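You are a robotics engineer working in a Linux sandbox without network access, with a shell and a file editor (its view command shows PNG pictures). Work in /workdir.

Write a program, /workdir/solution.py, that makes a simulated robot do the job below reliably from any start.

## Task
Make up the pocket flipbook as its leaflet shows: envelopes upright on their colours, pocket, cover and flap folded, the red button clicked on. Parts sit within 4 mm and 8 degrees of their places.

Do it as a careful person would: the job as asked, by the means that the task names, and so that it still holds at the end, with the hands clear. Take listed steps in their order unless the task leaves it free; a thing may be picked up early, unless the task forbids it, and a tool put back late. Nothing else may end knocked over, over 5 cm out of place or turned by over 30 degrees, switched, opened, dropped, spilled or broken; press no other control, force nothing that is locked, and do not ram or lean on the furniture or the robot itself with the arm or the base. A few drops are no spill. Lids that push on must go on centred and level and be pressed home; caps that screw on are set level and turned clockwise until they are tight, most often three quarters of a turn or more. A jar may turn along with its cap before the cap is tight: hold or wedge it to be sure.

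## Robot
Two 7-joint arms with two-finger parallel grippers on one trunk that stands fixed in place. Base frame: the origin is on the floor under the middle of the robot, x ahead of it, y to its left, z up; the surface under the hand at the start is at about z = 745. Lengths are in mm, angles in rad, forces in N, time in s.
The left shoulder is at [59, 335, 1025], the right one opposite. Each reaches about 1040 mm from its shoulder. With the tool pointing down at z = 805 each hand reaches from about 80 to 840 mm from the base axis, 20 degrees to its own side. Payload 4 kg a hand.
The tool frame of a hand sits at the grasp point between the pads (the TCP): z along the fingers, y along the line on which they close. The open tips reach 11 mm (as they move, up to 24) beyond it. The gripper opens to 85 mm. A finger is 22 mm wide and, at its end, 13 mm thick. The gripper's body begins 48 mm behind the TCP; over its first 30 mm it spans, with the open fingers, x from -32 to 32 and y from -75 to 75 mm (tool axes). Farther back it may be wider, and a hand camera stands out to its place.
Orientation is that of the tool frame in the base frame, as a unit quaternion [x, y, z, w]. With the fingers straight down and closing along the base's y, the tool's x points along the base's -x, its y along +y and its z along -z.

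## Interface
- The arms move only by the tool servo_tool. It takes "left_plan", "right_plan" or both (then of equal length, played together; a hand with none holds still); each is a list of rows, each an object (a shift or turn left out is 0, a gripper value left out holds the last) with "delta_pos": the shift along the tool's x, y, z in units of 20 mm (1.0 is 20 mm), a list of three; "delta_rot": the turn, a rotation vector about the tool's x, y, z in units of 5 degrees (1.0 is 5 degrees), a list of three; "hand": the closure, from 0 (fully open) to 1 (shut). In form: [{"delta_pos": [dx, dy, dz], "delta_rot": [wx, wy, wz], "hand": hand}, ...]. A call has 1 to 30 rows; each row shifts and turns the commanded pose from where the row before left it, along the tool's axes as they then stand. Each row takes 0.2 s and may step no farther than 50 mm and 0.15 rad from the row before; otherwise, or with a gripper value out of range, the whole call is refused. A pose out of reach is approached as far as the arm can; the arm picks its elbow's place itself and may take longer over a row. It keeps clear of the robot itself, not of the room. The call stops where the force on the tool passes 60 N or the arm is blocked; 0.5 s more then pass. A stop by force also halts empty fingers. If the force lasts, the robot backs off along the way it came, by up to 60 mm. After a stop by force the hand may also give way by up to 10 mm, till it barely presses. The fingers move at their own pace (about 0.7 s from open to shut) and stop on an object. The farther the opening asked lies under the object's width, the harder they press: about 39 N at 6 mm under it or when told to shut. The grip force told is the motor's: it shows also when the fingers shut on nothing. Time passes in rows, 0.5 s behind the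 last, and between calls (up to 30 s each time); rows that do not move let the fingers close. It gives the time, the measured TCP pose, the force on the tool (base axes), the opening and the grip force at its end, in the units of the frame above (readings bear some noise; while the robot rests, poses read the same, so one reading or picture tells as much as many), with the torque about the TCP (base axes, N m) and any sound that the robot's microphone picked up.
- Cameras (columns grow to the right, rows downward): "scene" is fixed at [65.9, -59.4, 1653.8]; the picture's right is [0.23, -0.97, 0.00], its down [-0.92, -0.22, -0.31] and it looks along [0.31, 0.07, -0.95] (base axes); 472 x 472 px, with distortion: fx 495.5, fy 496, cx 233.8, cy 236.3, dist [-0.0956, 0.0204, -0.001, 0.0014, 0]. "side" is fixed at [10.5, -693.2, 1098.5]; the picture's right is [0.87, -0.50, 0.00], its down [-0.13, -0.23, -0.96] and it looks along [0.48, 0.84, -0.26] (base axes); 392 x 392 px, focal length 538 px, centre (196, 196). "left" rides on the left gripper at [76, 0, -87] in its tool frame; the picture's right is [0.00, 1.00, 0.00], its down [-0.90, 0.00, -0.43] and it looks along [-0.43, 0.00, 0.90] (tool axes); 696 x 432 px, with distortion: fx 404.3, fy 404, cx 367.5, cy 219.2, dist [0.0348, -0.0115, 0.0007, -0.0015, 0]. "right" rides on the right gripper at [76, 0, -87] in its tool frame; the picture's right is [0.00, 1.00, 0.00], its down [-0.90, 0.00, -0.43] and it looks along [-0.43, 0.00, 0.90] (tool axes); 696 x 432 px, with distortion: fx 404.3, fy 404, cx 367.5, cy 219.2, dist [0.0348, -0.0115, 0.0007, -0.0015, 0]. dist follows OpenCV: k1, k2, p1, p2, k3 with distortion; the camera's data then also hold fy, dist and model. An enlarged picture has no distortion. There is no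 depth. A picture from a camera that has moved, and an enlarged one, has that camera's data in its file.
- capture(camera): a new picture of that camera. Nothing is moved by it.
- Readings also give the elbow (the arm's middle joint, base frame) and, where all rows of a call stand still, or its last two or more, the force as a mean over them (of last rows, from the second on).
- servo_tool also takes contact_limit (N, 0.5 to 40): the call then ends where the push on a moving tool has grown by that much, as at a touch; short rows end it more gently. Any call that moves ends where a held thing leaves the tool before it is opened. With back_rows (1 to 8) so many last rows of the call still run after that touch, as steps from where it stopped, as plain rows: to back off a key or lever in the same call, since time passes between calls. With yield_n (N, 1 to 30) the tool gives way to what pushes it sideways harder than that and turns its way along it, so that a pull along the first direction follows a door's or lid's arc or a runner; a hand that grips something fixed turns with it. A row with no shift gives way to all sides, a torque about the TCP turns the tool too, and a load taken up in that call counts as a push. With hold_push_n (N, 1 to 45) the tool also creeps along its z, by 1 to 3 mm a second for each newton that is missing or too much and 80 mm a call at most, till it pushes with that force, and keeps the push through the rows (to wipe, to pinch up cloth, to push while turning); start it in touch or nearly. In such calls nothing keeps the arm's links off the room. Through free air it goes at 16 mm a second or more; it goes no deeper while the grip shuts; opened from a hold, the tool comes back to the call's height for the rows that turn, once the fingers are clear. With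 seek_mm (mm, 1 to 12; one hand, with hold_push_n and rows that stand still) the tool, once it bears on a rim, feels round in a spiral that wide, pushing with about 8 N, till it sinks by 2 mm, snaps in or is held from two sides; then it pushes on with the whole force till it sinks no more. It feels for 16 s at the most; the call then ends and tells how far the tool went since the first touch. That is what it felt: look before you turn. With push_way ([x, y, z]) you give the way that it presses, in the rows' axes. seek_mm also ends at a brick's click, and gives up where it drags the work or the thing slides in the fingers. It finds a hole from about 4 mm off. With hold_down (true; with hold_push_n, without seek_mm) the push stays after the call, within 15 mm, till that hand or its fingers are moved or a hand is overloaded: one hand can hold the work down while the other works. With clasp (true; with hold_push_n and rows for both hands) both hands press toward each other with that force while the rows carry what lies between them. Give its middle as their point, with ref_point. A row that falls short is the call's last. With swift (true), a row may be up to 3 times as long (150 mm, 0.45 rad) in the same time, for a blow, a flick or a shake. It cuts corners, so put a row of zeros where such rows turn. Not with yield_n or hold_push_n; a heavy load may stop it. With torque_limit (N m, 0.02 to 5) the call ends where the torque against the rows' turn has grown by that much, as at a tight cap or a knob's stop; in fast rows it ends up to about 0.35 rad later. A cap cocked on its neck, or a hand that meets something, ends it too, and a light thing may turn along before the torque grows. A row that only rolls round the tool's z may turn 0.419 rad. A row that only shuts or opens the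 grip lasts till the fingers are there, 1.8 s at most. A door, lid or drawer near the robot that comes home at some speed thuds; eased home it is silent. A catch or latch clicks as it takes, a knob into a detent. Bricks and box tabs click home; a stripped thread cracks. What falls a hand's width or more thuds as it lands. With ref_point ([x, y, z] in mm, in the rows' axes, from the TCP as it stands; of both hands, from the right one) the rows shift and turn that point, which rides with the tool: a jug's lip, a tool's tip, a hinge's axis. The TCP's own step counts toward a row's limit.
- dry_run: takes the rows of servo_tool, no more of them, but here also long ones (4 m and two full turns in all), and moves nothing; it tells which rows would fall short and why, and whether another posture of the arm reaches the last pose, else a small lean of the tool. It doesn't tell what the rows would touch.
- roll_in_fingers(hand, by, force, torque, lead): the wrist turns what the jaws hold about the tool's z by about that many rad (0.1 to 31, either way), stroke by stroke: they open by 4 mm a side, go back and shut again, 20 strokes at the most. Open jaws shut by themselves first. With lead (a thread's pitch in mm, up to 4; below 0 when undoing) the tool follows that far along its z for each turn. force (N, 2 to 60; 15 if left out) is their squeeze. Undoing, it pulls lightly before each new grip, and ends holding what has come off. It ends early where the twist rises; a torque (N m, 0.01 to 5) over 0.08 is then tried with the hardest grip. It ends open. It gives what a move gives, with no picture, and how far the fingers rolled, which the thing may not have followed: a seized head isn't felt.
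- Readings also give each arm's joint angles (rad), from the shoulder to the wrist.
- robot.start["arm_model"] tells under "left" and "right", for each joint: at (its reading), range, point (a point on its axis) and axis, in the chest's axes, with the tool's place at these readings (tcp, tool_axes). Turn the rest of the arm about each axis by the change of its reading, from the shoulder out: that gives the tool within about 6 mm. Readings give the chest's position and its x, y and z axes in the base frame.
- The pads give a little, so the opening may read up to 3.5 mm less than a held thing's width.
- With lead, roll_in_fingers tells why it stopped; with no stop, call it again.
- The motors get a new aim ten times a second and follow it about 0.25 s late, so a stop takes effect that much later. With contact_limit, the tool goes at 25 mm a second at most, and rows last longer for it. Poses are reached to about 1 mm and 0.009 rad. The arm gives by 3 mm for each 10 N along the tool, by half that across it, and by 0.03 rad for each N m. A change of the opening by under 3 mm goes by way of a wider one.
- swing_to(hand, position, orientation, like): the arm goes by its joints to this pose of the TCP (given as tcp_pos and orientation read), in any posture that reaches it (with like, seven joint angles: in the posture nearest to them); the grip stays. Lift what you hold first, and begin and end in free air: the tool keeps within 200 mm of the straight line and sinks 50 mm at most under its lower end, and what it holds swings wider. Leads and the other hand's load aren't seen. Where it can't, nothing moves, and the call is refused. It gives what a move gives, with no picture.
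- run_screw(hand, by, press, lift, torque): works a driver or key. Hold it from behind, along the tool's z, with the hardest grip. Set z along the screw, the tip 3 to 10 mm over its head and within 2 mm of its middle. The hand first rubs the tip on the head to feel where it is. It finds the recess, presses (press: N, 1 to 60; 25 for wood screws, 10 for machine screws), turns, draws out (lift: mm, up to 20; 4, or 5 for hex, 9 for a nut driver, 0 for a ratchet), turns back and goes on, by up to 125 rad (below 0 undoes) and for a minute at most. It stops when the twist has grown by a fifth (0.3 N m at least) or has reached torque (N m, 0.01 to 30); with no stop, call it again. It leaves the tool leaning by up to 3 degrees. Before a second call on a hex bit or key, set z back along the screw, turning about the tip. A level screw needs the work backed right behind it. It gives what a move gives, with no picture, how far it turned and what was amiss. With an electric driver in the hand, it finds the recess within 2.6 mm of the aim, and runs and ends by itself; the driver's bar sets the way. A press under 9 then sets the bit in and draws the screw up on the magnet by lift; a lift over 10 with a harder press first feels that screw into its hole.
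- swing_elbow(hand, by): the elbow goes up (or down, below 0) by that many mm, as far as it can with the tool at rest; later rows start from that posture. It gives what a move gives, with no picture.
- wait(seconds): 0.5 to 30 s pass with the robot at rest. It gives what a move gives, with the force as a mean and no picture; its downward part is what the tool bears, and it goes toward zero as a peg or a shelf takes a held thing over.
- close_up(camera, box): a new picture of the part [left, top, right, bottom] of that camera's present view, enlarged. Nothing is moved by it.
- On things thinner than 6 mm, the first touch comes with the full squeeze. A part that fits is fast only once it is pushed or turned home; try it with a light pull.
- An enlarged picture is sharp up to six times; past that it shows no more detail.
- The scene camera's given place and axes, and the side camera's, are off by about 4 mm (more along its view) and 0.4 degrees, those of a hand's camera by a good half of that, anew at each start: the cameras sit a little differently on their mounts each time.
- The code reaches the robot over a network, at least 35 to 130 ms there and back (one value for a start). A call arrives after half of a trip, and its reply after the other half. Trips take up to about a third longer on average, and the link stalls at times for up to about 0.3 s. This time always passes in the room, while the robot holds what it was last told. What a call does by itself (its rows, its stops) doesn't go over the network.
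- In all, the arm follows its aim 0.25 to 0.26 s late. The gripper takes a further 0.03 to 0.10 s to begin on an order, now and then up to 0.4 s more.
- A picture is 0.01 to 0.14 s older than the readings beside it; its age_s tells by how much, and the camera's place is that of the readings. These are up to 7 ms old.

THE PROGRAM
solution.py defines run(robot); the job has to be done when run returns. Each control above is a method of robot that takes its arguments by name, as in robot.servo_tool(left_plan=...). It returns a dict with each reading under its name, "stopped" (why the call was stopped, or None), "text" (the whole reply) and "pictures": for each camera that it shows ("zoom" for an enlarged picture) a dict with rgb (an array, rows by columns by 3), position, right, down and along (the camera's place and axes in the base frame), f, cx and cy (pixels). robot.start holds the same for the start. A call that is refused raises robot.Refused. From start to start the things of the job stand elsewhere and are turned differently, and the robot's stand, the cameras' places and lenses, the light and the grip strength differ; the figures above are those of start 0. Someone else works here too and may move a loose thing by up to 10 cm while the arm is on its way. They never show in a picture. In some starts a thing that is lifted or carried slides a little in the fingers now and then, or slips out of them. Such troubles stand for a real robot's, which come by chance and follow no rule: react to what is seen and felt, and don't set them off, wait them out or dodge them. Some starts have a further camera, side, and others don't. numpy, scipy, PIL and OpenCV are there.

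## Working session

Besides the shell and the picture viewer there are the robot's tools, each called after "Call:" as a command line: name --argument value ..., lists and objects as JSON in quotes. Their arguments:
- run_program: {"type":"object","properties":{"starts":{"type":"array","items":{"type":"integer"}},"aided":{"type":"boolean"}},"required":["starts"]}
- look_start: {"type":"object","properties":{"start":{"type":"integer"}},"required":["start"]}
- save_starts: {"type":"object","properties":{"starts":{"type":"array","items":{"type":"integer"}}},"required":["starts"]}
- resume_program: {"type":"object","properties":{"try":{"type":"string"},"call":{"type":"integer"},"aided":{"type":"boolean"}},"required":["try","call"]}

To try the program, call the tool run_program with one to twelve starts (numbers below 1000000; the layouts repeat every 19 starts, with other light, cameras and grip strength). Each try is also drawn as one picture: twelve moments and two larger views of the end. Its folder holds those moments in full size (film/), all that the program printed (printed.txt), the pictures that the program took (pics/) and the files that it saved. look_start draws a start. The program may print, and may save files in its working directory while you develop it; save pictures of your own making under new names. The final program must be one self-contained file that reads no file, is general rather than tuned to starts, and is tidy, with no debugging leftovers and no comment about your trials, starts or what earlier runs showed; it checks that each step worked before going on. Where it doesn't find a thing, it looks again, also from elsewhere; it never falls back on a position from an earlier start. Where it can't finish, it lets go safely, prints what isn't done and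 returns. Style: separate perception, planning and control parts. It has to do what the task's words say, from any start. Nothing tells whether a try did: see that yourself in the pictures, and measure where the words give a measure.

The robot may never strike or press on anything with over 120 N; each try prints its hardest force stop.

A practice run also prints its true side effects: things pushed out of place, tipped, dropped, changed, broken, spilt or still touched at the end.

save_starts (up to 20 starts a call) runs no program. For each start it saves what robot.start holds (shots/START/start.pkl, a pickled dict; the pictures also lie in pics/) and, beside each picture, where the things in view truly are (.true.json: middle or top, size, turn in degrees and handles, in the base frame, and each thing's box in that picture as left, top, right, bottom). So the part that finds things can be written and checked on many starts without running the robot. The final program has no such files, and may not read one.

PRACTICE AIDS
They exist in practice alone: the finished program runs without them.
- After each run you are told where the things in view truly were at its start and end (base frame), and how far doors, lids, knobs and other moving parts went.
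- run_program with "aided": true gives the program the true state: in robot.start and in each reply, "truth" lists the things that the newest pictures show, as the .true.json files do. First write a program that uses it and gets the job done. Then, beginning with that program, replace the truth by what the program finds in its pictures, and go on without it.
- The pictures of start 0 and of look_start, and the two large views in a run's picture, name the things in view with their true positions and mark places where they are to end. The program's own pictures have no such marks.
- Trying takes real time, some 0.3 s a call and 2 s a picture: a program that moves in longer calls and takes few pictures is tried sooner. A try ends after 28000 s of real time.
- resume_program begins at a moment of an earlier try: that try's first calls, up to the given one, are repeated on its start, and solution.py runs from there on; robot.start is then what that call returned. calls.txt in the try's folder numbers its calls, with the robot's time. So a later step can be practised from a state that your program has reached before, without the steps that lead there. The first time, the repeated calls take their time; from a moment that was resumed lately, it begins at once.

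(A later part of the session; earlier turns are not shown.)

```bash
cd /workdir && cat src/f_job.py
```

```text
class Job:
    """The leaflet's steps."""

    def __init__(self, robot):
        self.room = Room()
        self.body = Body(robot, self.room)
        self.finder = Finder(robot, self.body, self.room)
        self.eyes, self.planner = self.finder.eyes, self.body.planner
        self.left, self.right = self.body.arms.values()
        self.goal, self.flap_azimuth, self.carrier, self.taken_at = None, None, None, None

    @property
    def book(self):
        return self.finder.book

    def steps(self):
        return [("finding the parts", self.finder.survey), ("making room", self.make_room),
                *[("the " + LABELS[colour], partial(self.put_envelope, colour)) for colour in COLOURS],
                ("the pocket", self.fold_pocket), ("the cover", self.fold_cover), ("the flap", self.fold_flap),
                ("the button", self.put_button), ("the last check", self.inspect)]

    def let_go(self):
        """Put back what is carried, and take both hands away."""
        if self.carrier:
            with suppress(Failed):
                self.body.approach(self.carrier, self.taken_at, None)
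            self.carrier.touch(-100 * UP, 2, 4)
            self.release(self.carrier.width + 10)
        for arm in (self.left, self.right):
            self.body.rise(arm, 70)
        for arm in (self.left, self.right):
            self.body.park(arm)

    # ---------------------------------------------------------------- taking things

    def reach_for(self, name, plan, hands=HANDS):
        """Bring a hand over a thing and see it from there. plan(thing) gives (hand, grip, opening, later poses)."""
        for _ in range(6):
            guess = self.finder.things[name]
            hand, grip, opening, later = plan(guess)
            arm = self.body.make_way(hand, hands)
            self.body.travel(arm, [backed(grip, 75), grip, *later], opening)
            if not self.finder.see(name, self.eyes.view(hand)):
                self.finder.find(name, hands)
                continue
            thing = self.finder.things[name]
            distance, turned = guess.offset(thing)
            if distance < 12 and turned < 15 and thing.height == guess.height:
                return arm, thing.pose((guess.local(grip[0]), guess.rot.T @ grip[1]))
        raise Failed(f"the hand did not get over the {LABELS[name]}")

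    def take(self, name, arm, grip):
        """Come down to a grip, close the fingers and lift; True if they then hold the thing."""
        width = GRIPPED[name]
        arm.go(backed(grip, 20), step=25)
        if not self.finder.still_there(name, self.eyes.view(arm.name)):
            return False
        if arm.go(grip, step=5, contact_limit=3):
            self.planner.balked.append(grip)
            return False
        arm.settle(grip)
        arm.grip(0 if name == "button" else width - 4)
        if arm.holds(width) and not arm.shift(22 * UP, step=8) and arm.holds(width):
            self.carrier, self.taken_at = arm, grip
            return True
        arm.grip(width + 12)
        return False

    def still_carried(self, name):
        """Whether the thing is still between the fingers; if not, it is expected under the hand."""
        if not self.carrier.holds(GRIPPED[name]):
            self.finder.things[name] = Frame(*self.carrier.pos[:2], self.book.yaw)
            self.carrier = None
        return bool(self.carrier)

    def release(self, opening):
        self.carrier.grip(opening)
        self.body.rise(self.carrier)
        self.carrier = None

    # ---------------------------------------------------------------- making room

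    def make_room(self, insist=False):
        """Put the book and the button where both hands can get at them. A hemmed-in button waits, unless it can't."""
        if not self.goal or self.goal.offset(self.book)[0] > 20:
            self.goal, self.flap_azimuth = self.planner.book_place(self.book)
        goal, azimuth = self.goal, self.flap_azimuth
        for _ in range(6):
            place = self.planner.button_place(self.finder.things["button"], self.book, goal, azimuth)
            if place and (insist or self.staging_grip(self.finder.things["button"], place)[0] < 10):
                self.move_button(place)
            elif (np.any(np.array(goal.offset(self.book)) > (3, 2))
                  and self.planner.book_cost(self.book, azimuth) > self.planner.book_cost(goal, azimuth) + 2):
                self.slide_book(goal)
                self.finder.find_book()
            else:
                return

    def staging_grip(self, button, place):
        waiting = [thing for thing in self.finder.things.values() if thing.height == REST_TOP]
        return self.planner.button_grip(HANDS, [button, place], 0,
                                        open_book_blocks(self.book) + envelope_blocks(waiting))

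    def move_button(self, place):
        def plan(button):
            _, hand, azimuth = self.staging_grip(button, place)
            grip, goal = (over_button(frame.origin, azimuth, 0) for frame in (button, place))
            return hand, grip, BUTTON_OPENING, [goal]

        arm, grip = self.reach_for("button", plan)
        if self.take("button", arm, grip):
            goal = place.origin + grip[0] - self.finder.things["button"].origin, grip[1]
            arm.follow([raised(grip, 28), raised(goal, 28), raised(goal, 6)], step=20)
            if self.still_carried("button"):
                arm.touch(-14 * UP, 2)
                self.release(BUTTON_OPENING)
                self.finder.things["button"] = place
        self.finder.find("button")

    def slide_book(self, goal):
        """Drag the book along the table with two fingertips on its back."""
        book = self.book
        hand, grip = self.planner.slide_grip(book, goal)
        arm = self.body.make_way(hand)
        self.body.approach(arm, book.pose(grip), FULL_OPEN, [goal.pose(grip)], above=22)
        self.finder.see_book(self.eyes.view(hand))
        if book.offset(self.book)[0] < 5 and arm.touch(-28 * UP, 2):
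            drag = goal.at(grip[0]) - book.at(grip[0])
            arm.press(6, along=[drag + 1.5 * drag / max(1, np.linalg.norm(drag))], turned=wrap(goal.yaw - book.yaw))
            self.finder.book = goal
        self.body.rise(arm)

    # ---------------------------------------------------------------- the envelopes

    def slot(self, colour):
        u, v, z = slot(colour, self.finder.cover_angle)
        return self.book.moved(u, v, 0, z)

    def put_envelope(self, colour):
        def plan(envelope):
            hand, grip = self.planner.envelope_grip(envelope, self.slot(colour))
            return hand, envelope.pose(grip), ENVELOPE_OPENING, [self.slot(colour).pose(grip)]

        for _ in range(5):
            arm, grip = self.reach_for(colour, plan)
            envelope = self.finder.things[colour]
            if self.take(colour, arm, grip) \
                    and self.lay_envelope(arm, colour, (envelope.local(grip[0]), envelope.rot.T @ grip[1])) \
                    and self.press_envelope(arm, colour):
                return
        raise Failed(f"the {LABELS[colour]} did not come to lie on its colour")

    def lay_envelope(self, arm, colour, grip):
        """Carry an envelope, held by a pose in its frame, to its colour and let it down; True if that was done."""
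        def in_hand(points):
            return arm.pos + (points - grip[0]) @ grip[1] @ arm.rot.T

        lookout = self.book.moved(-45, 31 * np.sign(grip[1][1, 0]), 0, 35).pose(grip)
        for pose in (lookout, raised(lookout, 50)):
            arm.go(pose, step=25)
            if not self.still_carried(colour):
                return False
            view = self.eyes.view(arm.name)
            view.hide(in_hand(box_points((-31, 31), (-25, 25), (0, 3), 4)), 4)
            if self.finder.see_book(view):
                break
        position, axes = self.slot(colour).pose(grip)
        arm.follow([(position + 32 * UP, axes), (position + 13 * UP, axes)], step=20)
        snowflake = find_snowflake(self.eyes.view(arm.name), colour, in_hand(SNOWFLAKE), 14)
        if not self.still_carried(colour):
            return False
        slid = np.zeros(3) if snowflake is None else snowflake - in_hand(SNOWFLAKE)
        arm.settle((position - slid + 8 * UP, axes), step=10)
        arm.touch(-15 * UP, 2)
        self.release(ENVELOPE[0] + 7)
        self.finder.things[colour] = self.slot(colour)
        return True

    def envelope_offset(self, colour, view):
        """How far the snowflake lies from where it belongs."""
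        wanted = self.slot(colour).at(SNOWFLAKE)
        snowflake = find_snowflake(view, colour, wanted, 12)
        return np.inf if snowflake is None else np.linalg.norm(snowflake - wanted)

    def press_envelope(self, arm, colour):
        view = self.eyes.view(arm.name)
        self.finder.see_book(view)
        if self.envelope_offset(colour, view) > 3.2:
            return False
        arm.grip(0)
        arm.go(tips_at(self.slot(colour).at([0, 0, 10]), arm.aim_rot), step=15)
        arm.touch(-16 * UP, 3)
        arm.press(9)
        self.body.rise(arm)
        return True

    # ---------------------------------------------------------------- the folds

    def way(self, poses):
        return [self.book.pose(pose) for pose in poses]

    def fold_pocket(self):
        """The left hand holds the book; the right one folds the pocket and keeps it down."""
        for _ in range(3):
            self.finder.find("button")
            self.finder.find_book()
            self.make_room(insist=True)
            self.body.approach(self.body.make_way("left"), self.book.pose(BOOK_HOLD), 0, above=12)
            if self.envelope_offset("cream", self.eyes.view("left")) < 6:
                self.left.hold(22, 20)
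                self.sweep_pocket()
                self.left.shift(10 * UP, step=2)
                for view in self.finder.views_of_book(["left"]):
                    if self.finder.see_book(view) and shows_pocket_folded(view, self.book):
                        return
            self.let_go()
        raise Failed("the pocket did not fold over")

    def sweep_pocket(self):
        """Lift the pocket's edge with the side of a fingertip, and push the pocket over."""
        book, right = self.book, self.right
        self.body.approach(right, book.pose(POCKET_START), 0, self.way([POCKET_HOLD, FLAP_HOLD]))
        right.settle(book.pose(POCKET_START), step=4)
        if right.touch(16 * book.v, 2, 1):
            right.press(2.5, book.v, POCKET.arc(20, 50, 3) @ book.rot.T, lead=2)
        right.follow(self.way(POCKET_SWEEP), step=5)
        right.hold(25)

    def crease(self, arm, fold, pose, opening, angles, later):
        """Slide a fingertip along the table to a panel's edge and lift the edge, so that the panel stays raised."""
        book = self.book
        self.body.approach(arm, book.pose(pose), opening, self.way(later))
        arm.touch(-14 * UP, 1.5)
        inward = -book.rot @ fold.out
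        arm.press(1.5, along=[(10 + 0.14 * fold.point(0, angles[0], fold.length, 0)[2]) * inward], step=2, lead=0)
        arm.press(2.5, inward, fold.arc(*angles, 8) @ book.rot.T, step=fold.length / 14, lead=1)

    def seat(self, arm, force, height):
        """Press a panel on the pin and rub it to and fro; True once the fingertips have sunk to a height."""
        arm.press(force)
        start = self.book.local(arm.tip)[0]
        for goal in (-1.5, 1.5, -3, 3, -4.5, 4.5):
            u, _, z = self.book.local(arm.tip)
            if z < height:
                break
            arm.press(force, along=[1.2 * (start + goal - u) * self.book.u], step=0.4, lead=1)
        return self.book.local(arm.tip)[2] < height

    def land(self, arm, way, force, height):
        """Lay a raised panel down with the shut fingers, and seat it on the pin; True if that was done."""
        for _ in range(2):
            arm.follow(way, step=2.5, contact_limit=3)
            arm.aim_rot = way[-1][1]
            if self.seat(arm, force, height):
                return True
            arm.follow(way[-3::-1], step=3)
        return False

    def fold_cover(self):
        """The left hand stands the cover and its spine up, lays the cover on the pin and keeps it down."""
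        left, right = self.left, self.right
        self.pinch_cover()
        left.follow(self.way(SPINE_BEND), step=3)
        right.shift(12 * UP, step=3)
        right.go(self.book.pose(raised(POCKET_TIP_HOLD, 8)), step=4)
        right.hold(14)
        left.grip(40)
        left.go(backed((left.aim, left.aim_rot), 46), step=10)
        left.follow(self.way(COVER_ROUND), step=12, width=0)
        left.follow(self.way(COVER_SWEEP), step=5, contact_limit=2.5)
        right.shift(5 * UP, step=2)
        right.follow(self.way(POCKET_LEAVE), step=4)
        right.hold(14, 24)
        if not self.land(left, self.way(COVER_LAND), 8, 11.5):
            raise Failed("the cover's hole did not go on the stud")
        left.press(12, stay=True)

    def pinch_cover(self):
        """Get a finger under the cover, raise it, and take it between the fingers."""
        left = self.left
        for _ in range(3):
            if self.finder.cover_angle < 15:
                self.crease(left, COVER, COVER_CREASE, 64, (self.finder.cover_angle, 74), [COVER_FORK, COVER_HOLD])
                left.shift(10 * self.book.rot @ COVER.along(70), step=4)
            else:
                self.body.approach(left, self.book.pose(COVER_RETURN[0]), 50, self.way([COVER_FORK, COVER_HOLD]))
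            left.follow(self.way(COVER_RETURN), step=15, width=50)
            left.follow(self.way(COVER_RAISE), step=5, contact_limit=5)
            left.grip(0)
            if left.width > 3:
                return
            self.body.rise(left, 100)
            any(map(self.finder.see_book, self.finder.views_of_book(["left"])))
        raise Failed("the cover did not come between the fingers")

    def fold_flap(self):
        """The right hand stands the flap and its wing up, lays the flap on the pin and keeps it down."""
        right, sweep = self.right, flap_sweep(self.flap_azimuth)
        for _ in range(3):
            right.shift(10 * UP, step=3)
            self.follow_pin()
            self.raise_flap()
            self.body.approach(right, self.book.pose(sweep[0]), 0, self.way(sweep[1:]))
            right.settle(self.book.pose(sweep[0]), step=10)
            if self.land(right, self.way(flap_landing(self.flap_azimuth)), 6, 15.5) \
                    and shows_book_shut(self.eyes.view("left"), self.book):
                right.press(8, stay=True)
                self.left.shift(12 * UP, step=3)
                return
        raise Failed("the flap's hole did not go on the stud")

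    def raise_flap(self):
        right = self.right
        self.crease(right, FLAP, FLAP_CREASE, 24, (8, 70), [FLAP_FORK])
        right.follow(self.way([raised(FLAP_FORK, 22), FLAP_FORK]), step=15, width=36)
        right.settle(self.book.pose(FLAP_FORK))
        right.follow(self.way(FLAP_RAISE), step=2.5, contact_limit=6)
        right.go(backed((right.aim, right.aim_rot), 45), step=8)

    def follow_pin(self):
        """Look at the pin, and take the book to have shifted with it."""
        near = self.book.at(PIN)
        for pose in self.way(PIN_LOOKS):
            self.body.travel(self.right, [pose], 50)
            pin = find_pin(self.eyes.view("right", near), near, 10)
            if pin is not None:
                self.finder.book = Frame(*(self.book.origin + pin - near)[:2], self.book.yaw)
                return
        raise Failed("the stud does not show")

    # ---------------------------------------------------------------- the button

    def put_button(self):
        left = self.left
        press = self.book.pose(button_press(self.flap_azimuth))

        def plan(button):
            _, hand, azimuth = self.planner.button_grip(["left"], [button], BUTTON_LEAN, closed_book_blocks(self.book),
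                                                        self.body.beside(left), press)
            return hand, over_button(button.origin, azimuth, BUTTON_LEAN), BUTTON_OPENING, [press]

        for _ in range(5):
            _, grip = self.reach_for("button", plan, ["left"])
            foot = grip[1].T @ (self.finder.things["button"].origin - grip[0])
            if self.take("button", left, grip) and self.click_button(press, foot * [1, 0, 1]):
                self.release(BUTTON_OPENING)
                return
        raise Failed("the button did not click on")

    def click_button(self, press, foot):
        """Carry the button, whose foot is at a point of the tool's axes, to the pin and press it on."""
        left, axes = self.left, press[1]
        self.body.travel(left, [raised(press, 45), press])
        for height in (25, 32, 20):
            left.settle(raised(press, height), step=10)
            if not self.still_carried("button"):
                return False
            near, position = self.book.at(PIN), left.pos + left.rot @ foot
            view = self.eyes.view("left", near + 8 * UP, 35)
            view.free[:] = 1
            pin = find_pin(view, near, 10)
            button = measure_button(view, Frame(*position[:2], 0, position[2] - TABLE), held=True)
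            if pin is not None and button:
                foot = left.rot.T @ (button.origin - left.pos)
                return self.feel_for_pin((np.r_[pin[:2], TABLE + PIN[2] + 3] - axes @ foot, axes), foot)
        raise Failed("the stud and the button do not show")

    def feel_for_pin(self, start, foot):
        """Let the button down at one spot after another round a pose, and press where it sinks; True at the click."""
        left = self.left
        left.clicked = False
        for offset in PROBES:
            left.settle((start[0] + offset, start[1]), within=0.3, step=5)
            left.touch(-14 * UP, 2.5, 1)
            if left.clicked or (left.pos + left.rot @ foot)[2] - TABLE < PIN[2] - 2.5:
                left.press(10, lead=5)
                if left.clicked:
                    return True
            left.go((np.r_[left.aim[:2], start[0][2]], start[1]), step=3)
            if not self.still_carried("button"):
                return False
        raise Failed("the button did not find the stud")

    def inspect(self):
        """With the hands off, see that the book stays shut and the button on its pin."""
        self.let_go()
        seat = self.book.moved(*PIN[:2], 0, BUTTON_SEAT)
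        for view in self.finder.views_of_book(HANDS):
            button = measure_button(view, seat)
            if button and button.offset(seat)[0] < 10 and shows_book_shut(view, self.book):
                return self.let_go()
        raise Failed("the book does not show shut and buttoned")


def run(robot):
    job = Job(robot)
    steps = job.steps()
    for done, (_, step) in enumerate(steps):
        try:
            step()
        except (Failed, robot.Refused) as error:
            print(f"Stopped, as {error}. Not done: {', '.join(name for name, _ in steps[done:])}.")
            with suppress(Failed, robot.Refused):
                job.let_go()
            return
    print("The flipbook is made up.")
```

```bash
cd /workdir && cat src/d_plan.py src/d_hand.py
```

```text
def fork(point, axes, width, fold):
    """The pose of open fingers whose outer one, seen from the book, has its inner tip at a point."""
    return point - axes @ [0, np.sign(axes[:, 1] @ fold.out) * width / 2, tip_reach(width)], axes


def behind(fold, axes, strip_angle, angle, reach, side):
    """The pose in which the shut fingers touch a panel's outside."""
    tips = np.array([[x, y, z] for x in (-9, 9) for y, z in ((-5, 24), (5, 24), (-12.5, 17.5), (12.5, 17.5))])
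    depth = ((tips @ axes.T - lowest_tip(axes)) @ fold.along(angle + 90)).max()
    return pressing(fold.point(strip_angle, angle, reach, side, -0.5 - depth), axes)


def pinching(strip_angle, angle):
    """The pose in which the fingers pinch the raised cover."""
    return tips_at(COVER.point(strip_angle, angle, 50, COVER_SIDE, 1.6), tool(0, 90 - angle, 180))


def over_button(point, azimuth, lean):
    """The pose that holds the button with its foot at a point; the wrist and its camera lean toward the azimuth."""
    return tips_at(np.asarray(point, float) + 4.8 * UP, tool(azimuth + 90, lean, azimuth))


def over_envelope(pitch, roll):
    """The pose that grips an envelope across its width, in its frame, with the tips just under it."""
    return tips_at([0, 0, -1.2 + 0.07 * abs(pitch)], tool(roll, pitch, 90), ENVELOPE[0])


def looking_at(point, azimuth, height=135.0):
    """An upright pose above a point, with the camera toward an azimuth."""
    return np.array([*point[:2], TABLE + height]), tool(azimuth + 90)


def parked(model):
    return looking_at([330, 430 * model.outward], 180, 275)


def calibration_poses(outward, turned):
    """Poses over the book, in its frame: the camera on the hand's own side, upright and leaning, and then in front."""
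    side = 90 + 95 * outward + turned
    return [(np.array([-30, 0, 135]), tool(side + 90)), backed(tips_at([-30, 0, 0], tool(side + 90, 22, side)), 80),
            (np.array([-30, 0, 135]), tool(5 * outward + turned))]


def flap_axes(azimuth):
    """The right hand's axes as it lays the flap down and holds it, leaning far out of the button's way."""
    return tool(azimuth + 112, 40, azimuth)


# The hands' axes, places and ways at the book, in its frame. A panel's state is (strip's angle, panel's angle).
POCKET_SIDE, COVER_SIDE, SWEEP_SIDE, FLAP_SIDE, FLAP_HOLD_SIDE = 33.0, 30.0, 36.0, -22.0, -37.0
POCKET_AXES, SWEEP_AXES = tool(75, 32, 0), tool(-8, 32, 160)
BOOK_HOLD = pressing([-4, 35, 4], tool(0, 25, 180))

POCKET_START = pressing([POCKET_SIDE, -119.5, 2.5], tool(75, 12, 0))
POCKET_SWEEP = [pressing(POCKET.point(10, angle, reach, POCKET_SIDE) - [5 * (angle > 100), 13.5, 0], tool(75, lean, 0))
                for angle, reach, lean in ((90, 18, 12), (105, 22, 20), (120, 26, 26), (135, 30, 32), (150, 35, 32),
                                           (164, 39, 32))]
POCKET_HOLD = pressing([29, -38, 5], POCKET_AXES)
POCKET_TIP_HOLD = pressing([50, -40, 4], POCKET_AXES)
POCKET_LEAVE = [pressing(point, POCKET_AXES) for point in ([56, -42, 6], [66, -42, 16], [72, -35, 18], [72, 20, 18])]
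FLAP_HOLD = pressing([72, 20, 1], POCKET_AXES)

COVER_CREASE = fork(np.array([-141, COVER_SIDE, 0]), tool(0, 8, 180), 64, COVER)
COVER_RETURN, COVER_RAISE = (
    [fork(COVER.point(0, angle, reach, COVER_SIDE), tool(0, 25, 180), 50, COVER) for angle, reach in way]
    for way in (((55, 102), (30, 100), (6, 92)), ((10, 72), (25, 66), (40, 62), (52, 58))))
COVER_FORK = COVER_RETURN[-1]
COVER_RAISE.append(pinching(10, 86))
SPINE_BEND = [pinching(*state) for state in ((30, 94), (55, 99), (85, 100), (108, 100), (58, 98))]
COVER_ROUND, COVER_SWEEP, COVER_LAND = (
    [behind(COVER, SWEEP_AXES, *state, SWEEP_SIDE) for state in way] for way in (
        ((50, 80, 103), (50, 55, 100), (50, 52, 66), (50, 70, 54), (55, 90, 52)),
        ((62, 105, 52), (66, 115, 50), (72, 125, 48), (78, 135, 45), (84, 145, 41), (88, 152, 39), (92, 158, 37),
         (94, 162, 37)),
        ((95, 167, 37), (95, 175, 37), (95, 187, 37))))
COVER_HOLD = pressing([-6, SWEEP_SIDE, 10], SWEEP_AXES)

PIN_LOOKS = [tips_at([u, v, 80], tool(roll, 20, 0)) for u, v, roll in ((65, -12, 75), (60, -35, 50), (80, -12, 75))]
FLAP_CREASE = fork(np.array([95.5, FLAP_SIDE, 0]), tool(0, 8, 0), 24, FLAP)
FLAP_FORK, *FLAP_RAISE = (
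    fork(np.asarray(point, float), tool(0, 25, 0), 36, FLAP) for point in
    [[96, FLAP_SIDE, 8], [90, FLAP_SIDE, 6]] + [FLAP.point(*state, FLAP_SIDE) for state in (
        (0, 14, 24), (4, 32, 18), (10, 48, 13), (25, 68, 12), (45, 88, 12), (65, 108, 13), (85, 125, 14),
        (98, 140, 14.5))])
FLAP_AZIMUTHS = (-90, -105, -120)

ENVELOPE_OPENING, BUTTON_OPENING, BUTTON_LEAN = 74.0, 29.0, 17.0
PROBES = [np.zeros(3)] + [radius * heading(angle + 12 * radius) for radius in (2.2, 4) for angle in range(0, 360, 60)]


def flap_sweep(azimuth):
    return [pressing(point, flap_axes(azimuth)) for point in ([80, FLAP_HOLD_SIDE, 22], [21, FLAP_HOLD_SIDE, 13])]


def flap_landing(azimuth):
    return [behind(FLAP, flap_axes(azimuth), *state, FLAP_HOLD_SIDE) for state in (
        (50, 80, 14), (62, 100, 15), (75, 120, 16), (86, 140, 18), (93, 152, 20), (95, 160, 21), (94, 170, 21),
        (92, 185, 21))]


def button_press(azimuth):
    """The left hand's pose with the button home, while the right one holds the flap leaning toward the azimuth."""
    return over_button([*PIN[:2], BUTTON_SEAT], azimuth + 195, BUTTON_LEAN)


def stations(azimuth):
    """The runs of poses that the folding takes, as (hand, opening, poses)."""
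    return [("left", 0, [BOOK_HOLD, COVER_HOLD]), ("left", 64, [COVER_CREASE]), ("left", 50, [COVER_FORK]),
            ("right", 0, [POCKET_START, POCKET_HOLD, FLAP_HOLD]), ("right", 30, [FLAP_CREASE, FLAP_FORK]),
            ("right", 0, flap_sweep(azimuth)), ("left", 18, [button_press(azimuth)])]


def thinned(points, gap):
    return points[np.unique(np.round(points / gap), axis=0, return_index=True)[1]]


@lru_cache(None)
def working_space(azimuth):
    """Points of the space that the hands take up during the folding, in the book's frame."""
    points = np.vstack([skin(pose, width) for _, width, poses in stations(azimuth) for pose in poses])
    low = points[:, 2] < 30
    return np.vstack([thinned(points[low], 3), thinned(points[~low & (points[:, 2] < LEAFLET_HEIGHT)], 14)])


def open_book_blocks(book):
    """The open book as blocks: (frame of the middle, half width, half depth, height)."""
    return [(book.moved(-46, 0), 89, 60, 10), (book.moved(65, 0), 23, 45, 14), (book.moved(27, -80), 11, 19, 13),
            (book.moved(0, -69), 39, 9, 6), (book.moved(*PIN[:2]), 5, 5, PIN[2])]


def closed_book_blocks(book):
    return [(book, 45, 62, PIN[2])]


def button_blocks(button):
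    return [(button, BUTTON_RADIUS, BUTTON_RADIUS, BUTTON_HEIGHT)]


def envelope_blocks(envelopes):
    return [(Frame(*envelope.origin[:2], envelope.yaw), ENVELOPE[0] / 2, ENVELOPE[1] / 2, envelope.height + ENVELOPE_THICK)
            for envelope in envelopes]


def block_gap(points, blocks):
    gaps = [np.linalg.norm(np.maximum(beyond, 0), axis=1) + np.minimum(beyond.max(1), 0)
            for frame, *size in blocks for beyond in [np.abs(frame.local(points)) - size]]
    return min((gap.min() for gap in gaps), default=np.inf)


def footprint(blocks):
    return np.vstack([frame.at(edges(corners(2 * width, 2 * depth))[0][::3]) for frame, width, depth, _ in blocks])


def shortfall(gap, wanted):
    return max(0.0, wanted - gap)


class Room:
    """What stands round the book: the rests, the leaflet, and a kit of tall parts left of the left rest."""

    def __init__(self):
        self.leaflet, self.rests, self.kit, self.table = None, [], [], None

    def furnish(self, book, envelopes, button):
        leaflet = self.leaflet
        self.rests = [(Frame(*e.origin[:2], e.yaw), 26, 40, REST_TOP) for e in envelopes if e.height == REST_TOP]
        known = [footprint(open_book_blocks(book) + button_blocks(button) + self.rests)]
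        left = [frame.origin for frame, *_ in self.rests if book.local(frame.origin)[0] < -40]
        if left:
            self.kit = [(Frame(*np.mean(left, 0)[:2], (leaflet or book).yaw).moved(-260, 50), 200, 220, 120)]
        if leaflet:
            known.append(leaflet.at([[-LEAFLET_WIDTH / 2, 0, 0], [LEAFLET_WIDTH / 2, 0, 0]]))
        self.table = ConvexHull(np.vstack(known)[:, :2]).equations

    def gap(self, points, more=()):
        gap = block_gap(points, [*self.rests, *more])
        if self.leaflet:
            u, v, z = self.leaflet.local(points).T
            cos, sin, _ = heading(LEAFLET_LEAN)
            beyond = [np.abs(u) - LEAFLET_WIDTH / 2, z * sin - v * cos, z - LEAFLET_HEIGHT, v - 200]
            gap = min(gap, np.max(beyond, 0).min() - LEAFLET_DOUBT)
        return gap

    def overhang(self, points):
        """How far points lie outside the part of the table that is known from the things on it."""
        return max(0.0, (np.atleast_2d(points)[:, :2] @ self.table[:, :2].T + self.table[:, 2]).max())


class Planner:
    """Chooses places, grips and routes."""

    def __init__(self, models, room):
        self.models, self.room = models, room
        self.balked = []

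    def book_cost(self, book, azimuth):
        strain = sum(self.models[hand].strain([book.pose(pose) for pose in poses])
                     for hand, _, poses in stations(azimuth))
        return (strain + 2 * shortfall(self.room.gap(book.at(working_space(azimuth))), 7)
                + 2 * shortfall(self.room.gap(footprint(open_book_blocks(book)) + 6 * UP), 3)
                + 0.5 * self.room.overhang(book.at([[-145, 30, 0], [100, -22, 0], [-43, -60, 0], [43, -60, 0]])))

    def book_place(self, book):
        """Where near its place the book leaves both hands room and reach, and the flap hand's lean for it."""
        def cost(move):
            u, v, yaw, azimuth = move
            if np.hypot(u, v) > 38 or abs(yaw) > 22 or azimuth not in FLAP_AZIMUTHS:
                return np.inf
            return (self.book_cost(book.moved(u, v, yaw), azimuth) + 0.02 * np.hypot(u, v) + 0.06 * abs(yaw)
                    - 0.02 * azimuth)

        cost = lru_cache(None)(cost)
        best = (0, 0, 0, FLAP_AZIMUTHS[1])
        for size in (12, 6, 3):
            steps = [np.array([size * u, size * v, 0, 0]) for u in (-1, 0, 1) for v in (-1, 0, 1)]
            steps += [sign * np.array(step) for sign in (1, -1) for step in ([0, 0, size // 3 * 2, 0], [0, 0, 0, 15])]
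            while (better := min((tuple(best + step) for step in steps), key=cost)) != best \
                    and cost(better) < cost(best):
                best = better
        stay = min(((0, 0, 0, azimuth) for azimuth in FLAP_AZIMUTHS), key=cost)
        if cost(stay) < cost(best) + 2:
            best = stay
        return book.moved(*best[:3]), int(best[3])

    def slide_grip(self, book, goal):
        """The hand, and its pose in the book's frame, that can drag the book to a goal."""
        def cost(choice):
            hand, grip = choice
            poses = [frame.pose(grip) for frame in (book, goal)]
            return (self.models[hand].strain([raised(poses[0], 80), *poses])
                    + sum(shortfall(self.room.gap(skin(pose, FULL_OPEN)[::5]), 10) for pose in poses))

        return min(product(HANDS, [tips_at([-5, 0, CARD_TOP], tool(roll), FULL_OPEN) for roll in (-90, 90)]), key=cost)

    def envelope_grip(self, envelope, target):
        """The hand, and its pose in the envelope's frame, that reach both the envelope and its place."""
        def cost(choice):
            hand, pitch, roll = choice
            model, grip = self.models[hand], over_envelope(pitch, roll)
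            pick = envelope.pose(grip)
            return (model.strain([raised(pick, 75), pick, target.pose(grip)]) + (roll != 0) * 3
                    + abs(pitch) * (0.3 if envelope.height == REST_TOP else 2) - 0.004 * model.outward * pick[0][1]
                    + shortfall(self.room.gap(skin(pick, 74)[::5] + 15 * UP), 3))

        hand, pitch, roll = min(product(self.models, (0, 7, -7, -14), (0, 180)), key=cost)
        return hand, over_envelope(pitch, roll)

    def look(self, point, hands, side, other=None):
        """A hand and a pose from which it sees a point well, rather with the camera toward an azimuth than not."""
        def cost(choice):
            hand, azimuth, lean = choice
            pose = view_pose(azimuth, lean)
            crowd = shortfall(other.query(skin(pose, 60)[::5])[0].min(), 25) if other else 0
            model = self.models[hand]
            return (model.strain([pose]) + 0.02 * abs(wrap(azimuth - side)) + 0.2 * lean + 2 * crowd
                    + 2 * shortfall(self.room.gap(skin(pose, 60)[::5]), 20) - 0.004 * model.outward * point[1])

        def view_pose(azimuth, lean):
            return backed(tips_at([*point[:2], TABLE], tool(azimuth + 90, lean, azimuth)), 125)

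        hand, azimuth, lean = min(product(hands, range(45, 316, 45), (0, 20)), key=cost)
        return hand, view_pose(azimuth, lean)

    def button_grip(self, hands, places, lean, blocks, other=None, then=None):
        """(cost, hand, azimuth) of the best grip on the button at each of `places` in turn."""
        def cost(hand, azimuth):
            poses = [over_button(place.origin, azimuth, lean) for place in places]
            points = np.vstack([skin(pose, BUTTON_OPENING) for pose in poses])
            total = self.models[hand].strain(poses + [then] if then else poses)
            total -= 0.003 * self.models[hand].outward * places[0].origin[1] * (len(hands) - 1)
            total += 2 * shortfall(self.room.gap(points, blocks + self.room.kit), 5)
            total += 6 * sum(np.linalg.norm(position - poses[0][0]) < 20 and angle_between(axes, poses[0][1]) < 0.5
                             for position, axes in self.balked)
            if other:
                total += 2 * shortfall(other.query(points[::3], distance_upper_bound=30)[0].min(), 20)
            return total + 0.3 * angle_between(poses[0][1], then[1] if then else tool(270))

        return min((cost(hand, azimuth), hand, azimuth) for hand in hands for azimuth in range(0, 360, 15))

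    def button_place(self, button, book, goal, azimuth):
        """Where the button is out of the folding's way and in the left hand's reach at the end; None if it is so now."""
        right = self.models["right"]
        sweep = [goal.pose(pose) for pose in flap_sweep(azimuth)]
        posture = right.posture(*sweep[-1], right.best_swivel(sweep)[0])
        holder = cKDTree(skin(sweep[-1], 0) if posture is None else right.body(posture, 0))
        hands, press = goal.at(working_space(azimuth)), goal.pose(button_press(azimuth))

        def crowding(place, margin):
            point = place.at([[0, 0, 5]])
            return 2 * (shortfall(block_gap(hands, button_blocks(place)), 8)
                        + shortfall(self.room.gap(point, open_book_blocks(book) + open_book_blocks(goal)), margin))

        def reach(place):
            return self.button_grip(["left"], [place], BUTTON_LEAN, closed_book_blocks(goal), holder, press)[0]

        best, best_cost = None, crowding(button, 13) + reach(button) - 3 + shortfall(60, goal.local(button.origin)[0])
        spots = [goal.moved(u, v) for u in range(-190, -9, 15) for v in (85, 100, 115, -85, -100, -115)]
        for place in sorted(spots, key=lambda spot: np.linalg.norm(spot.origin - goal.at([-80, 90, 0]))):
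            cost = crowding(place, 22) + 2 * self.room.overhang(place.origin)
            if best_cost > 1 and cost < best_cost and (cost := cost + reach(place)) < best_cost:
                best, best_cost = Frame(*place.origin[:2], 0), cost
        return best

    def swivels(self, hand, joints, poses, other):
        """The few swivels of the elbow that suit a run of poses best, coming from these joint angles."""
        model, costs = self.models[hand], {}
        for swivel in range(-20, 81, 10):
            ease = model.ease_along(poses, swivel)
            if ease > -0.2:
                postures = [model.posture(*pose, swivel) for pose in poses]
                forearm = np.vstack([model.forearm(posture) for posture in postures])
                gap = min(self.room.gap(forearm, self.room.kit), other.query(forearm, distance_upper_bound=40)[0].min())
                costs[swivel] = (60 * shortfall(ease, 0.4) + shortfall(gap, 30) + 0.04 * abs(swivel - 30)
                                 + 2 * np.abs(postures[0] - joints).max())
        return sorted(costs, key=costs.get)[:3]

    def routes(self, hand, joints, width, poses, other):
        """Ways through the air to the first of the poses, as lists of (pose, posture), the safest first."""
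        model = self.models[hand]

        def clearances(postures):
            points = np.vstack([model.body(posture, width)[::4] for posture in postures])
            return np.array([self.room.gap(points), block_gap(points, self.room.kit), points[:, 2].min() - TABLE - PIN[2],
                             other.query(points, distance_upper_bound=30)[0].min()])

        off, tight = model.refined(joints, backed(model.forward(joints)[:2], 80)), []
        for swivel in self.swivels(hand, joints, poses, other):
            goal, over, park = (model.reaching(pose, swivel) for pose in (poses[0], raised(poses[0], 90), parked(model)))
            aside = [np.r_[park[:4], wrist[4:]] for wrist in (joints, goal)]
            ends = clearances([joints, goal])
            for via in ([], [over], [off], [off, over], [off, *aside, over], [*aside, over], aside):
                if all(model.ease(posture) > -0.2 for posture in via):
                    way = [(model.forward(posture)[:2], posture) for posture in via] + [(poses[0], goal)]
                    gaps = clearances(np.vstack([np.linspace(a, b, int(np.abs(b - a).max() / 0.15) + 3)
                                                 for a, b in zip([joints, *via], [*via, goal])]))
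                    lack = np.max(np.minimum(ends - 2, 15) - gaps)
                    if lack <= 0:
                        yield way
                    elif np.all(gaps > np.minimum(ends - 6, 0)):
                        tight.append((lack, way))
        yield from (way for _, way in sorted(tight, key=lambda item: item[0]))


def box_points(x, y, z, gap):
    grids = [np.linspace(a, b, int(abs(b - a) / gap) + 2) for a, b in (x, y, z)]
    points = np.stack(np.meshgrid(*grids, indexing="ij"), -1)
    shell = np.ones(points.shape[:3], bool)
    shell[1:-1, 1:-1, 1:-1] = False
    return points[shell]


def tube_points(radius, z, gap):
    angles = np.linspace(0, 2 * np.pi, int(2 * np.pi * radius / gap))
    return np.array([[radius * np.cos(a), radius * np.sin(a), k]
                     for a in angles for k in np.linspace(*z, int(abs(z[1] - z[0]) / gap) + 2)])


@lru_cache(None)
def hand_points(width):
    """Points on the skin of the gripper, its camera and the wrist, in the tool's axes."""
    tip, half = tip_reach(width), width / 2
    finger = np.vstack([
        box_points((-11, 11), (half, half + PAD), (tip - 38, tip), 4),
        box_points((-11, 11), (half + PAD, half + 13), (tip - 38, tip - 6.5), 4),
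        box_points((-14.5, 14.5), (half, min(half + 33, 75)), (tip - 61, tip - 33), 7),
        box_points((-19, 19), (0, half / 2 + 17), (-70, tip - 58), 8),
        box_points((-14, 14), (58, 75), (-70, -33), 7),
        box_points((-14, 14), (40, 70), (-95, -70), 8)])
    return np.vstack([
        finger, finger * [1, -1, 1], box_points((-19, 19), (-42, 42), (-100, -50), 10),
        tube_points(38, (-165, -98), 12), tube_points(42, (-260, -165), 14), tube_points(50, (-360, -260), 16),
        box_points((-55, -30), (-18, 18), (-122, -80), 10), box_points((65, 100), (-16, 16), (-118, -82), 9),
        box_points((35, 70), (-6, 6), (-125, -103), 10), box_points((35, 80), (-50, 50), (-163, -135), 12)])


def skin(pose, width):
    return pose[0] + hand_points(round(width)) @ pose[1].T
```

```bash
cd /workdir && cat src/a_geom.py src/e_ctl.py src/f_find.py
```

```text
"""Makes up the pocket flipbook: envelopes, pocket, cover, flap and button.

The parts of this file: geometry and dimensions, perception, planning, control, and the job's steps.
Lengths are in mm, angles in degrees (joints in rad), forces in N.
"""
from contextlib import suppress
from functools import lru_cache, partial
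from itertools import product

import cv2
import numpy as np
from scipy.optimize import least_squares
from scipy.spatial import ConvexHull, cKDTree
from scipy.spatial.transform import Rotation

# ======================================================================== geometry and dimensions

U, V, UP = np.eye(3)
TABLE = 745.0

FULL_OPEN = 85.5
PAD = 6.35

ENVELOPE = (62.0, 44.0)
ENVELOPE_THICK = 3.0
SNOWFLAKE = np.array([0.0, 9.0, ENVELOPE_THICK])
REST_TOP = 13.0
CARD_TOP = 1.2
PIN = np.array([19.0, 0.0, 18.7])
PIN_BALL = 0.8
BUTTON_RADIUS, BUTTON_HEIGHT, BUTTON_SEAT = 8.6, 12.0, 12.6
BUTTON_PROFILE = [(0, 0), (0, 9.3), (0.8, 10.6), (2.5, 11.5), (5, 12)]
LEAFLET_WIDTH, LEAFLET_HEIGHT, LEAFLET_LEAN, LEAFLET_DOUBT = 420.0, 265.0, 32.0, 3.0


class Failed(Exception):
    """A step could not be done."""


def turn(axis, degrees):
    axis = np.asarray(axis, float)
    return Rotation.from_rotvec(axis / np.linalg.norm(axis) * np.radians(degrees)).as_matrix()


def angle_between(axes, other):
    return Rotation.from_matrix(axes.T @ other).magnitude()


def heading(degrees):
    a = np.radians(degrees)
    return np.array([np.cos(a), np.sin(a), 0.0])


def wrap(degrees):
    return (degrees + 180.0) % 360.0 - 180.0


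def unit(vectors):
    return vectors / np.linalg.norm(vectors, axis=-1, keepdims=True)


class Frame:
    """A level frame on the table: u to the thing's right, v toward its top, z up."""

    def __init__(self, x, y, yaw, height=0.0):
        self.origin = np.array([x, y, TABLE + height], float)
        self.yaw, self.height = float(wrap(yaw)), height
        self.u, self.v = heading(yaw), heading(yaw + 90)
        self.rot = np.column_stack([self.u, self.v, UP])

    def at(self, points):
        return self.origin + np.asarray(points, float) @ self.rot.T

    def local(self, points):
        return (np.asarray(points, float) - self.origin) @ self.rot

    def pose(self, pose):
        """A tool pose (position, axes) given in this frame, in the base frame."""
        return self.at(pose[0]), self.rot @ pose[1]

    def moved(self, u, v, yaw=0.0, height=None):
        return Frame(*self.at([u, v, 0])[:2], self.yaw + yaw, self.height if height is None else height)

    def offset(self, other):
        """How far another frame lies from this one, and by how much it is turned."""
        return np.linalg.norm((other.origin - self.origin)[:2]), abs(wrap(other.yaw - self.yaw))


class Fold:
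    """A panel that hangs on the book's back by a narrow strip, with a score on either side of the strip."""

    def __init__(self, azimuth, hinge, strip, length):
        self.azimuth, self.hinge, self.strip, self.length = azimuth, hinge, strip, length
        self.out = heading(azimuth)

    def along(self, angle):
        """The direction from the hinge to the edge of a panel that is lifted by this angle."""
        return self.out * np.cos(np.radians(angle)) + UP * np.sin(np.radians(angle))

    def point(self, strip_angle, angle, reach, side, face=-0.5):
        """A point `reach` up the panel, `side` along its hinge and `face` off its middle toward the inside."""
        root = self.out * self.hinge + self.strip * self.along(strip_angle) + 0.5 * UP
        return root + reach * self.along(angle) + face * self.along(angle + 90) + side * np.abs(np.cross(UP, self.out))

    def arc(self, start, end, count):
        """The shifts of the panel's edge as it is lifted, in so many steps, from one angle to another."""
        points = self.length * np.array([self.along(angle) for angle in np.linspace(start, end, count + 1)])
        return points[1:] - points[0]


CIRCLE = np.array([heading(angle) for angle in range(0, 360, 8)])
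POCKET = Fold(-90, 60.0, 4.7, 36.0)
COVER = Fold(180, 43.0, 8.7, 83.0)
FLAP = Fold(0, 43.0, 10.8, 36.0)
COLOURS = ("red", "cream", "blue", "green")
LABELS = {**{colour: colour + " envelope" for colour in COLOURS}, "button": "button"}
GRIPPED = {**dict.fromkeys(COLOURS, ENVELOPE[0]), "button": 2 * BUTTON_RADIUS}
HANDS = ("left", "right")


def slot(colour, cover_angle):
    """The middle of a colour's frame in the open book."""
    side = 31.0 if colour in ("red", "blue") else -31.0
    if colour in ("blue", "cream"):
        return np.array([0.0, side, CARD_TOP])
    return COVER.point(0, cover_angle, 41.5, side, CARD_TOP - 0.5)


# ======================================================================== control

def closure(width):
    return float(np.clip(1 - width / FULL_OPEN, 0, 1))


class Arm:
    """One arm: keeps the pose that was commanded and turns waypoints into rows."""

    def __init__(self, robot, name, readings):
        self.robot, self.name, self.readings = robot, name, readings
        self.model = Kinematics(robot.start["arm_model"][name], np.array(readings["chest position"]))
        self.clicked = False
        self.sync()

    @property
    def pos(self):
        return np.array(self.readings[self.name + "_tcp_pos"], float)

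    @property
    def rot(self):
        return Rotation.from_quat(self.readings[self.name + "_orientation"]).as_matrix()

    @property
    def force(self):
        return np.array(self.readings[self.name + "_ft_force"], float)

    @property
    def width(self):
        return float(self.readings[self.name + "_gripper_width"])

    @property
    def squeeze(self):
        return float(self.readings[self.name + "_finger_force"])

    @property
    def joints(self):
        return np.array(self.readings[self.name + "_joint angles"], float)

    @property
    def tip(self):
        """Where the shut fingers are lowest."""
        return self.pos + lowest_tip(self.aim_rot)

    def holds(self, width):
        return abs(self.width - width) < 3 and self.squeeze > 5

    def sync(self):
        self.aim, self.aim_rot = self.pos, self.rot

    def rows(self, way, step, turn_step):
        pos, rot, rows = self.aim, self.aim_rot, []
        for goal, goal_rot in way:
            spin = Rotation.from_matrix(rot.T @ goal_rot).as_rotvec()
            count = max(1, int(np.ceil(max(np.linalg.norm(goal - pos) / step, np.linalg.norm(spin) / turn_step))))
            for _ in range(count):
                rows.append({"delta_pos": (rot.T @ (goal - pos) / count / 20).tolist(),
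                             "delta_rot": (np.degrees(spin / count) / 5).tolist()})
                rot = rot @ Rotation.from_rotvec(spin / count).as_matrix()
            pos = goal
        return rows

    def play(self, rows, **limits):
        """Run rows; True if they were stopped before their end."""
        for first in range(0, len(rows), 30):
            reply = self.robot.servo_tool(**{self.name + "_plan": rows[first:first + 30]}, **limits)
            self.readings.update(reply)
            self.clicked |= any(sound in reply["text"].partition("heard:")[2] for sound in ("snap", "click"))
            if reply["stopped"] or self.name + " hand out of reach" in reply["text"]:
                self.sync()
                return True
        return False

    def follow(self, way, step=40.0, turn_step=0.12, width=None, rest=0, **limits):
        rows = self.rows(way, step, turn_step) + [{} for _ in range(rest)]
        if width is not None:
            rows[0]["hand"] = closure(width)
        self.aim, self.aim_rot = way[-1]
        return self.play(rows, **limits)

    def go(self, pose, **options):
        return self.follow([pose], **options)

    def shift(self, by, **options):
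        return self.go((self.aim + by, self.aim_rot), **options)

    def settle(self, pose, within=0.6, **options):
        """Go to a pose in free air, and take out the error with which it was reached."""
        self.go(pose, **options)
        for _ in range(3):
            error = pose[0] - self.pos
            if np.linalg.norm(error) < within:
                break
            self.shift(0.7 * error)

    def touch(self, by, limit, step=2.0):
        """Move in a line until something is felt; True if it was."""
        start, rot, line = self.aim, self.aim_rot, unit(by)
        felt = self.shift(by, step=step, contact_limit=limit)
        if felt:
            self.aim, self.aim_rot = start + line * ((self.pos - start) @ line), rot
        return felt

    def press(self, force, way=-UP, along=(), turned=0.0, step=3.0, lead=3, stay=False):
        """Push with a force while moving through the shifts `along`; with `stay` the push lasts after the call."""
        start, rot = self.aim, self.aim_rot
        end, end_rot = start + (along[-1] if len(along) else 0), turn(UP, turned) @ rot
        rows = [{} for _ in range(lead)] + self.rows([(start + by, end_rot) for by in along], step, 0.035)
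        self.play(rows, hold_push_n=force, push_way=(rot.T @ way).tolist(), **({"hold_down": True} if stay else {}))
        give = 0.15 + 0.15 * (rot[:, 2] @ way) ** 2
        self.aim, self.aim_rot = end + way * ((self.pos - end) @ way - give * (self.force @ way)), end_rot

    def hold(self, force, depth=16.0):
        """Feel for the work below, and keep bearing down on it."""
        self.touch(-depth * UP, 3)
        self.press(force, stay=True)

    def grip(self, width):
        self.play([{"hand": closure(width)}, {}])

    def swing(self, pose, joints):
        """Go to a pose by the joints; True if it was reached."""
        self.readings.update(self.robot.swing_to(
            hand=self.name, position=pose[0].tolist(), orientation=Rotation.from_matrix(pose[1]).as_quat().tolist(),
            like=joints.tolist()))
        reached = np.linalg.norm(self.pos - pose[0]) < 10
        self.aim, self.aim_rot = pose if reached else (self.pos, self.rot)
        return reached


class Body:
    """Both arms, moved through the air clear of each other and of the room."""

    def __init__(self, robot, room):
        readings = dict(robot.start)
        self.robot = robot
        self.arms = {hand: Arm(robot, hand, readings) for hand in HANDS}
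        self.planner = Planner({hand: arm.model for hand, arm in self.arms.items()}, room)

    def beside(self, arm):
        """The space that the other arm takes up."""
        other = self.arms["right" if arm.name == "left" else "left"]
        return cKDTree(other.model.body(other.joints, other.width))

    def rise(self, arm, height=50.0):
        """Draw the fingers back along their line till they are this high."""
        missing = TABLE + height - skin((arm.pos, arm.rot), arm.width)[:, 2].min()
        if missing > 3:
            arm.go(backed((arm.pos, arm.aim_rot), missing / max(0.5, -arm.aim_rot[2, 2])), step=15)

    def travel(self, arm, poses, width=None):
        """Go to the first of the poses, in a posture that suits them all."""
        self.rise(arm)
        if width is not None and abs(width - arm.width) > 1.5:
            arm.grip(width)
        for _ in range(3):
            joints = arm.joints
            for way in self.planner.routes(arm.name, joints, arm.width, poses, self.beside(arm)):
                try:
                    if all(arm.swing(pose, posture) for pose, posture in way):
                        return
                except self.robot.Refused:
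                    pass
                if np.abs(arm.joints - joints).max() > 0.02:
                    break
            else:
                break
        raise Failed(f"the {arm.name} arm found no free way")

    def approach(self, arm, pose, width, then=(), above=8.0):
        """Travel to a pose, and come down along the fingers to just above it."""
        self.travel(arm, [backed(raised(pose, above), 70), pose, *then], width)
        arm.go(raised(pose, above), step=20)

    def park(self, arm):
        pose = parked(arm.model)
        if np.linalg.norm(arm.pos - pose[0]) > 20:
            self.travel(arm, [pose])

    def make_way(self, hand, free=HANDS):
        """The arm of this hand, with the other one parked if it is free."""
        for other in set(free) - {hand}:
            self.park(self.arms[other])
        return self.arms[hand]


# ======================================================================== the job's steps

class Finder:
    """Moves the cameras to find the things, and keeps where each was last seen."""

    def __init__(self, robot, body, room):
        self.body, self.room, self.eyes = body, room, Eyes(robot, body.arms)
        self.book, self.cover_angle, self.things = None, 5.0, {}

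    def overviews(self, hands):
        """Views of the whole table: the scene camera's, then those of the free hands from high up."""
        arms = [self.body.arms[hand] for hand in hands]
        for arm in arms:
            self.body.park(arm)
        yield self.eyes.view("scene")
        for arm in arms:
            for x in (320, 480):
                self.body.travel(arm, [looking_at([x, 190 * arm.model.outward], 180, 315)], FULL_OPEN)
                yield self.eyes.view(arm.name)
            self.body.park(arm)

    def search_book(self, bare=False):
        for view in self.overviews(self.body.arms):
            book = spot_book(view, [450, 0], 400, bare)
            if book:
                self.room.leaflet = spot_leaflet(view, book) or self.room.leaflet
                return book
        raise Failed("the book was not found")

    def guesses(self, name, hands):
        """Where a thing may be: where it was, then wherever something like it shows; no place more than twice."""
        tried = [self.things[name]] if self.things[name] else []
        yield from list(tried)
        for view in self.overviews(hands):
            for _ in range(2):
                refuted = [place for place in tried if sum(place.offset(other)[0] < 30 for other in tried) > 1]
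                if thing := spot(name, view, self.book.origin, 400, self.room.leaflet, refuted):
                    tried.append(thing)
                    yield thing

    def calibrate(self, arm):
        """Find how a hand's camera sits, by looking at the book with the hand turned and leaning."""
        for turned in (0, 30, -30):
            views = []
            for pose in calibration_poses(arm.model.outward, turned):
                with suppress(Failed):
                    self.body.travel(arm, [self.book.pose(pose)], FULL_OPEN)
                    views.append(self.eyes.view(arm.name))
            rough = len(views) > 1 and spot_book(views[-1], self.book.origin, 250)
            found = rough and measure_camera(views, rough)
            if found:
                self.book, self.eyes.corrections[arm.name] = found
                return self.body.park(arm)
            self.book = rough or self.search_book()
        raise Failed(f"the {arm.name} camera does not show the book clearly")

    def survey(self):
        """Calibrate the cameras on the book, and find all the things."""
        self.book = self.search_book(bare=True)
        for arm in self.body.arms.values():
            self.calibrate(arm)
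        view = self.eyes.view("scene")
        rough = spot_book(view, self.book.origin, 180, bare=True)
        if rough and rough.offset(self.book)[0] < 25:
            self.eyes.corrections["scene"][:3] = self.book.origin - rough.origin
            view.position += self.book.origin - rough.origin
        self.room.leaflet = spot_leaflet(view, self.book) or self.room.leaflet
        for name in LABELS:
            self.things[name] = spot(name, view, self.book.origin, 400, self.room.leaflet)
        for name in LABELS:
            self.find(name)
        self.room.furnish(self.book, [self.things[colour] for colour in COLOURS], self.things["button"])

    def see_book(self, view):
        """Measure the open book in a view; True if it shows."""
        found = measure_book(view, self.book, self.cover_angle)
        if found:
            self.book, self.cover_angle = found
        return bool(found)

    def see(self, name, view):
        """Measure an envelope or the button in a view, where it was or else near by; True if it shows."""
        def measure(guess):
            if name == "button":
                return measure_button(view, Frame(*guess.origin[:2], 0))
            return measure_envelope(view, name, guess, self.book)

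        found = measure(self.things[name])
        if not found and (rough := spot(name, view, self.things[name].origin, 180, self.room.leaflet)):
            found = measure(rough)
        self.things[name] = found or self.things[name]
        return bool(found)

    def still_there(self, name, view):
        """Whether a view from close by shows the thing where it was measured."""
        thing = self.things[name]
        if name == "button":
            found = measure_button(view, thing)
            return bool(found) and found.offset(thing)[0] < 4
        found = find_snowflake(view, name, thing.at(SNOWFLAKE), 8)
        return found is not None and np.linalg.norm(found - thing.at(SNOWFLAKE)) < 4

    def view_of(self, point, hands, attempt=0):
        """A view from above a point, by the hand that gets there best; from another side at each attempt."""
        holder = self.body.beside(self.body.arms[hands[0]]) if len(hands) == 1 else None
        hand, pose = self.body.planner.look(point, hands, (180, 225, 135, 270, 90)[attempt % 5], holder)
        self.body.travel(self.body.make_way(hand, hands), [pose], FULL_OPEN)
        return self.eyes.view(hand)

    def views_of_book(self, hands):
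        return (self.view_of(self.book.at([-30, 0, 0]), hands, attempt) for attempt in range(3))

    def find_book(self):
        if not any(map(self.see_book, self.views_of_book(HANDS))):
            self.book = self.search_book()
            if not any(map(self.see_book, self.views_of_book(HANDS))):
                raise Failed("the book does not show clearly")

    def find(self, name, hands=HANDS):
        for attempt, guess in enumerate(self.guesses(name, hands)):
            self.things[name] = guess
            if self.see(name, self.view_of(guess.origin, hands, attempt)):
                return
        raise Failed(f"the {LABELS[name]} was not found")
```

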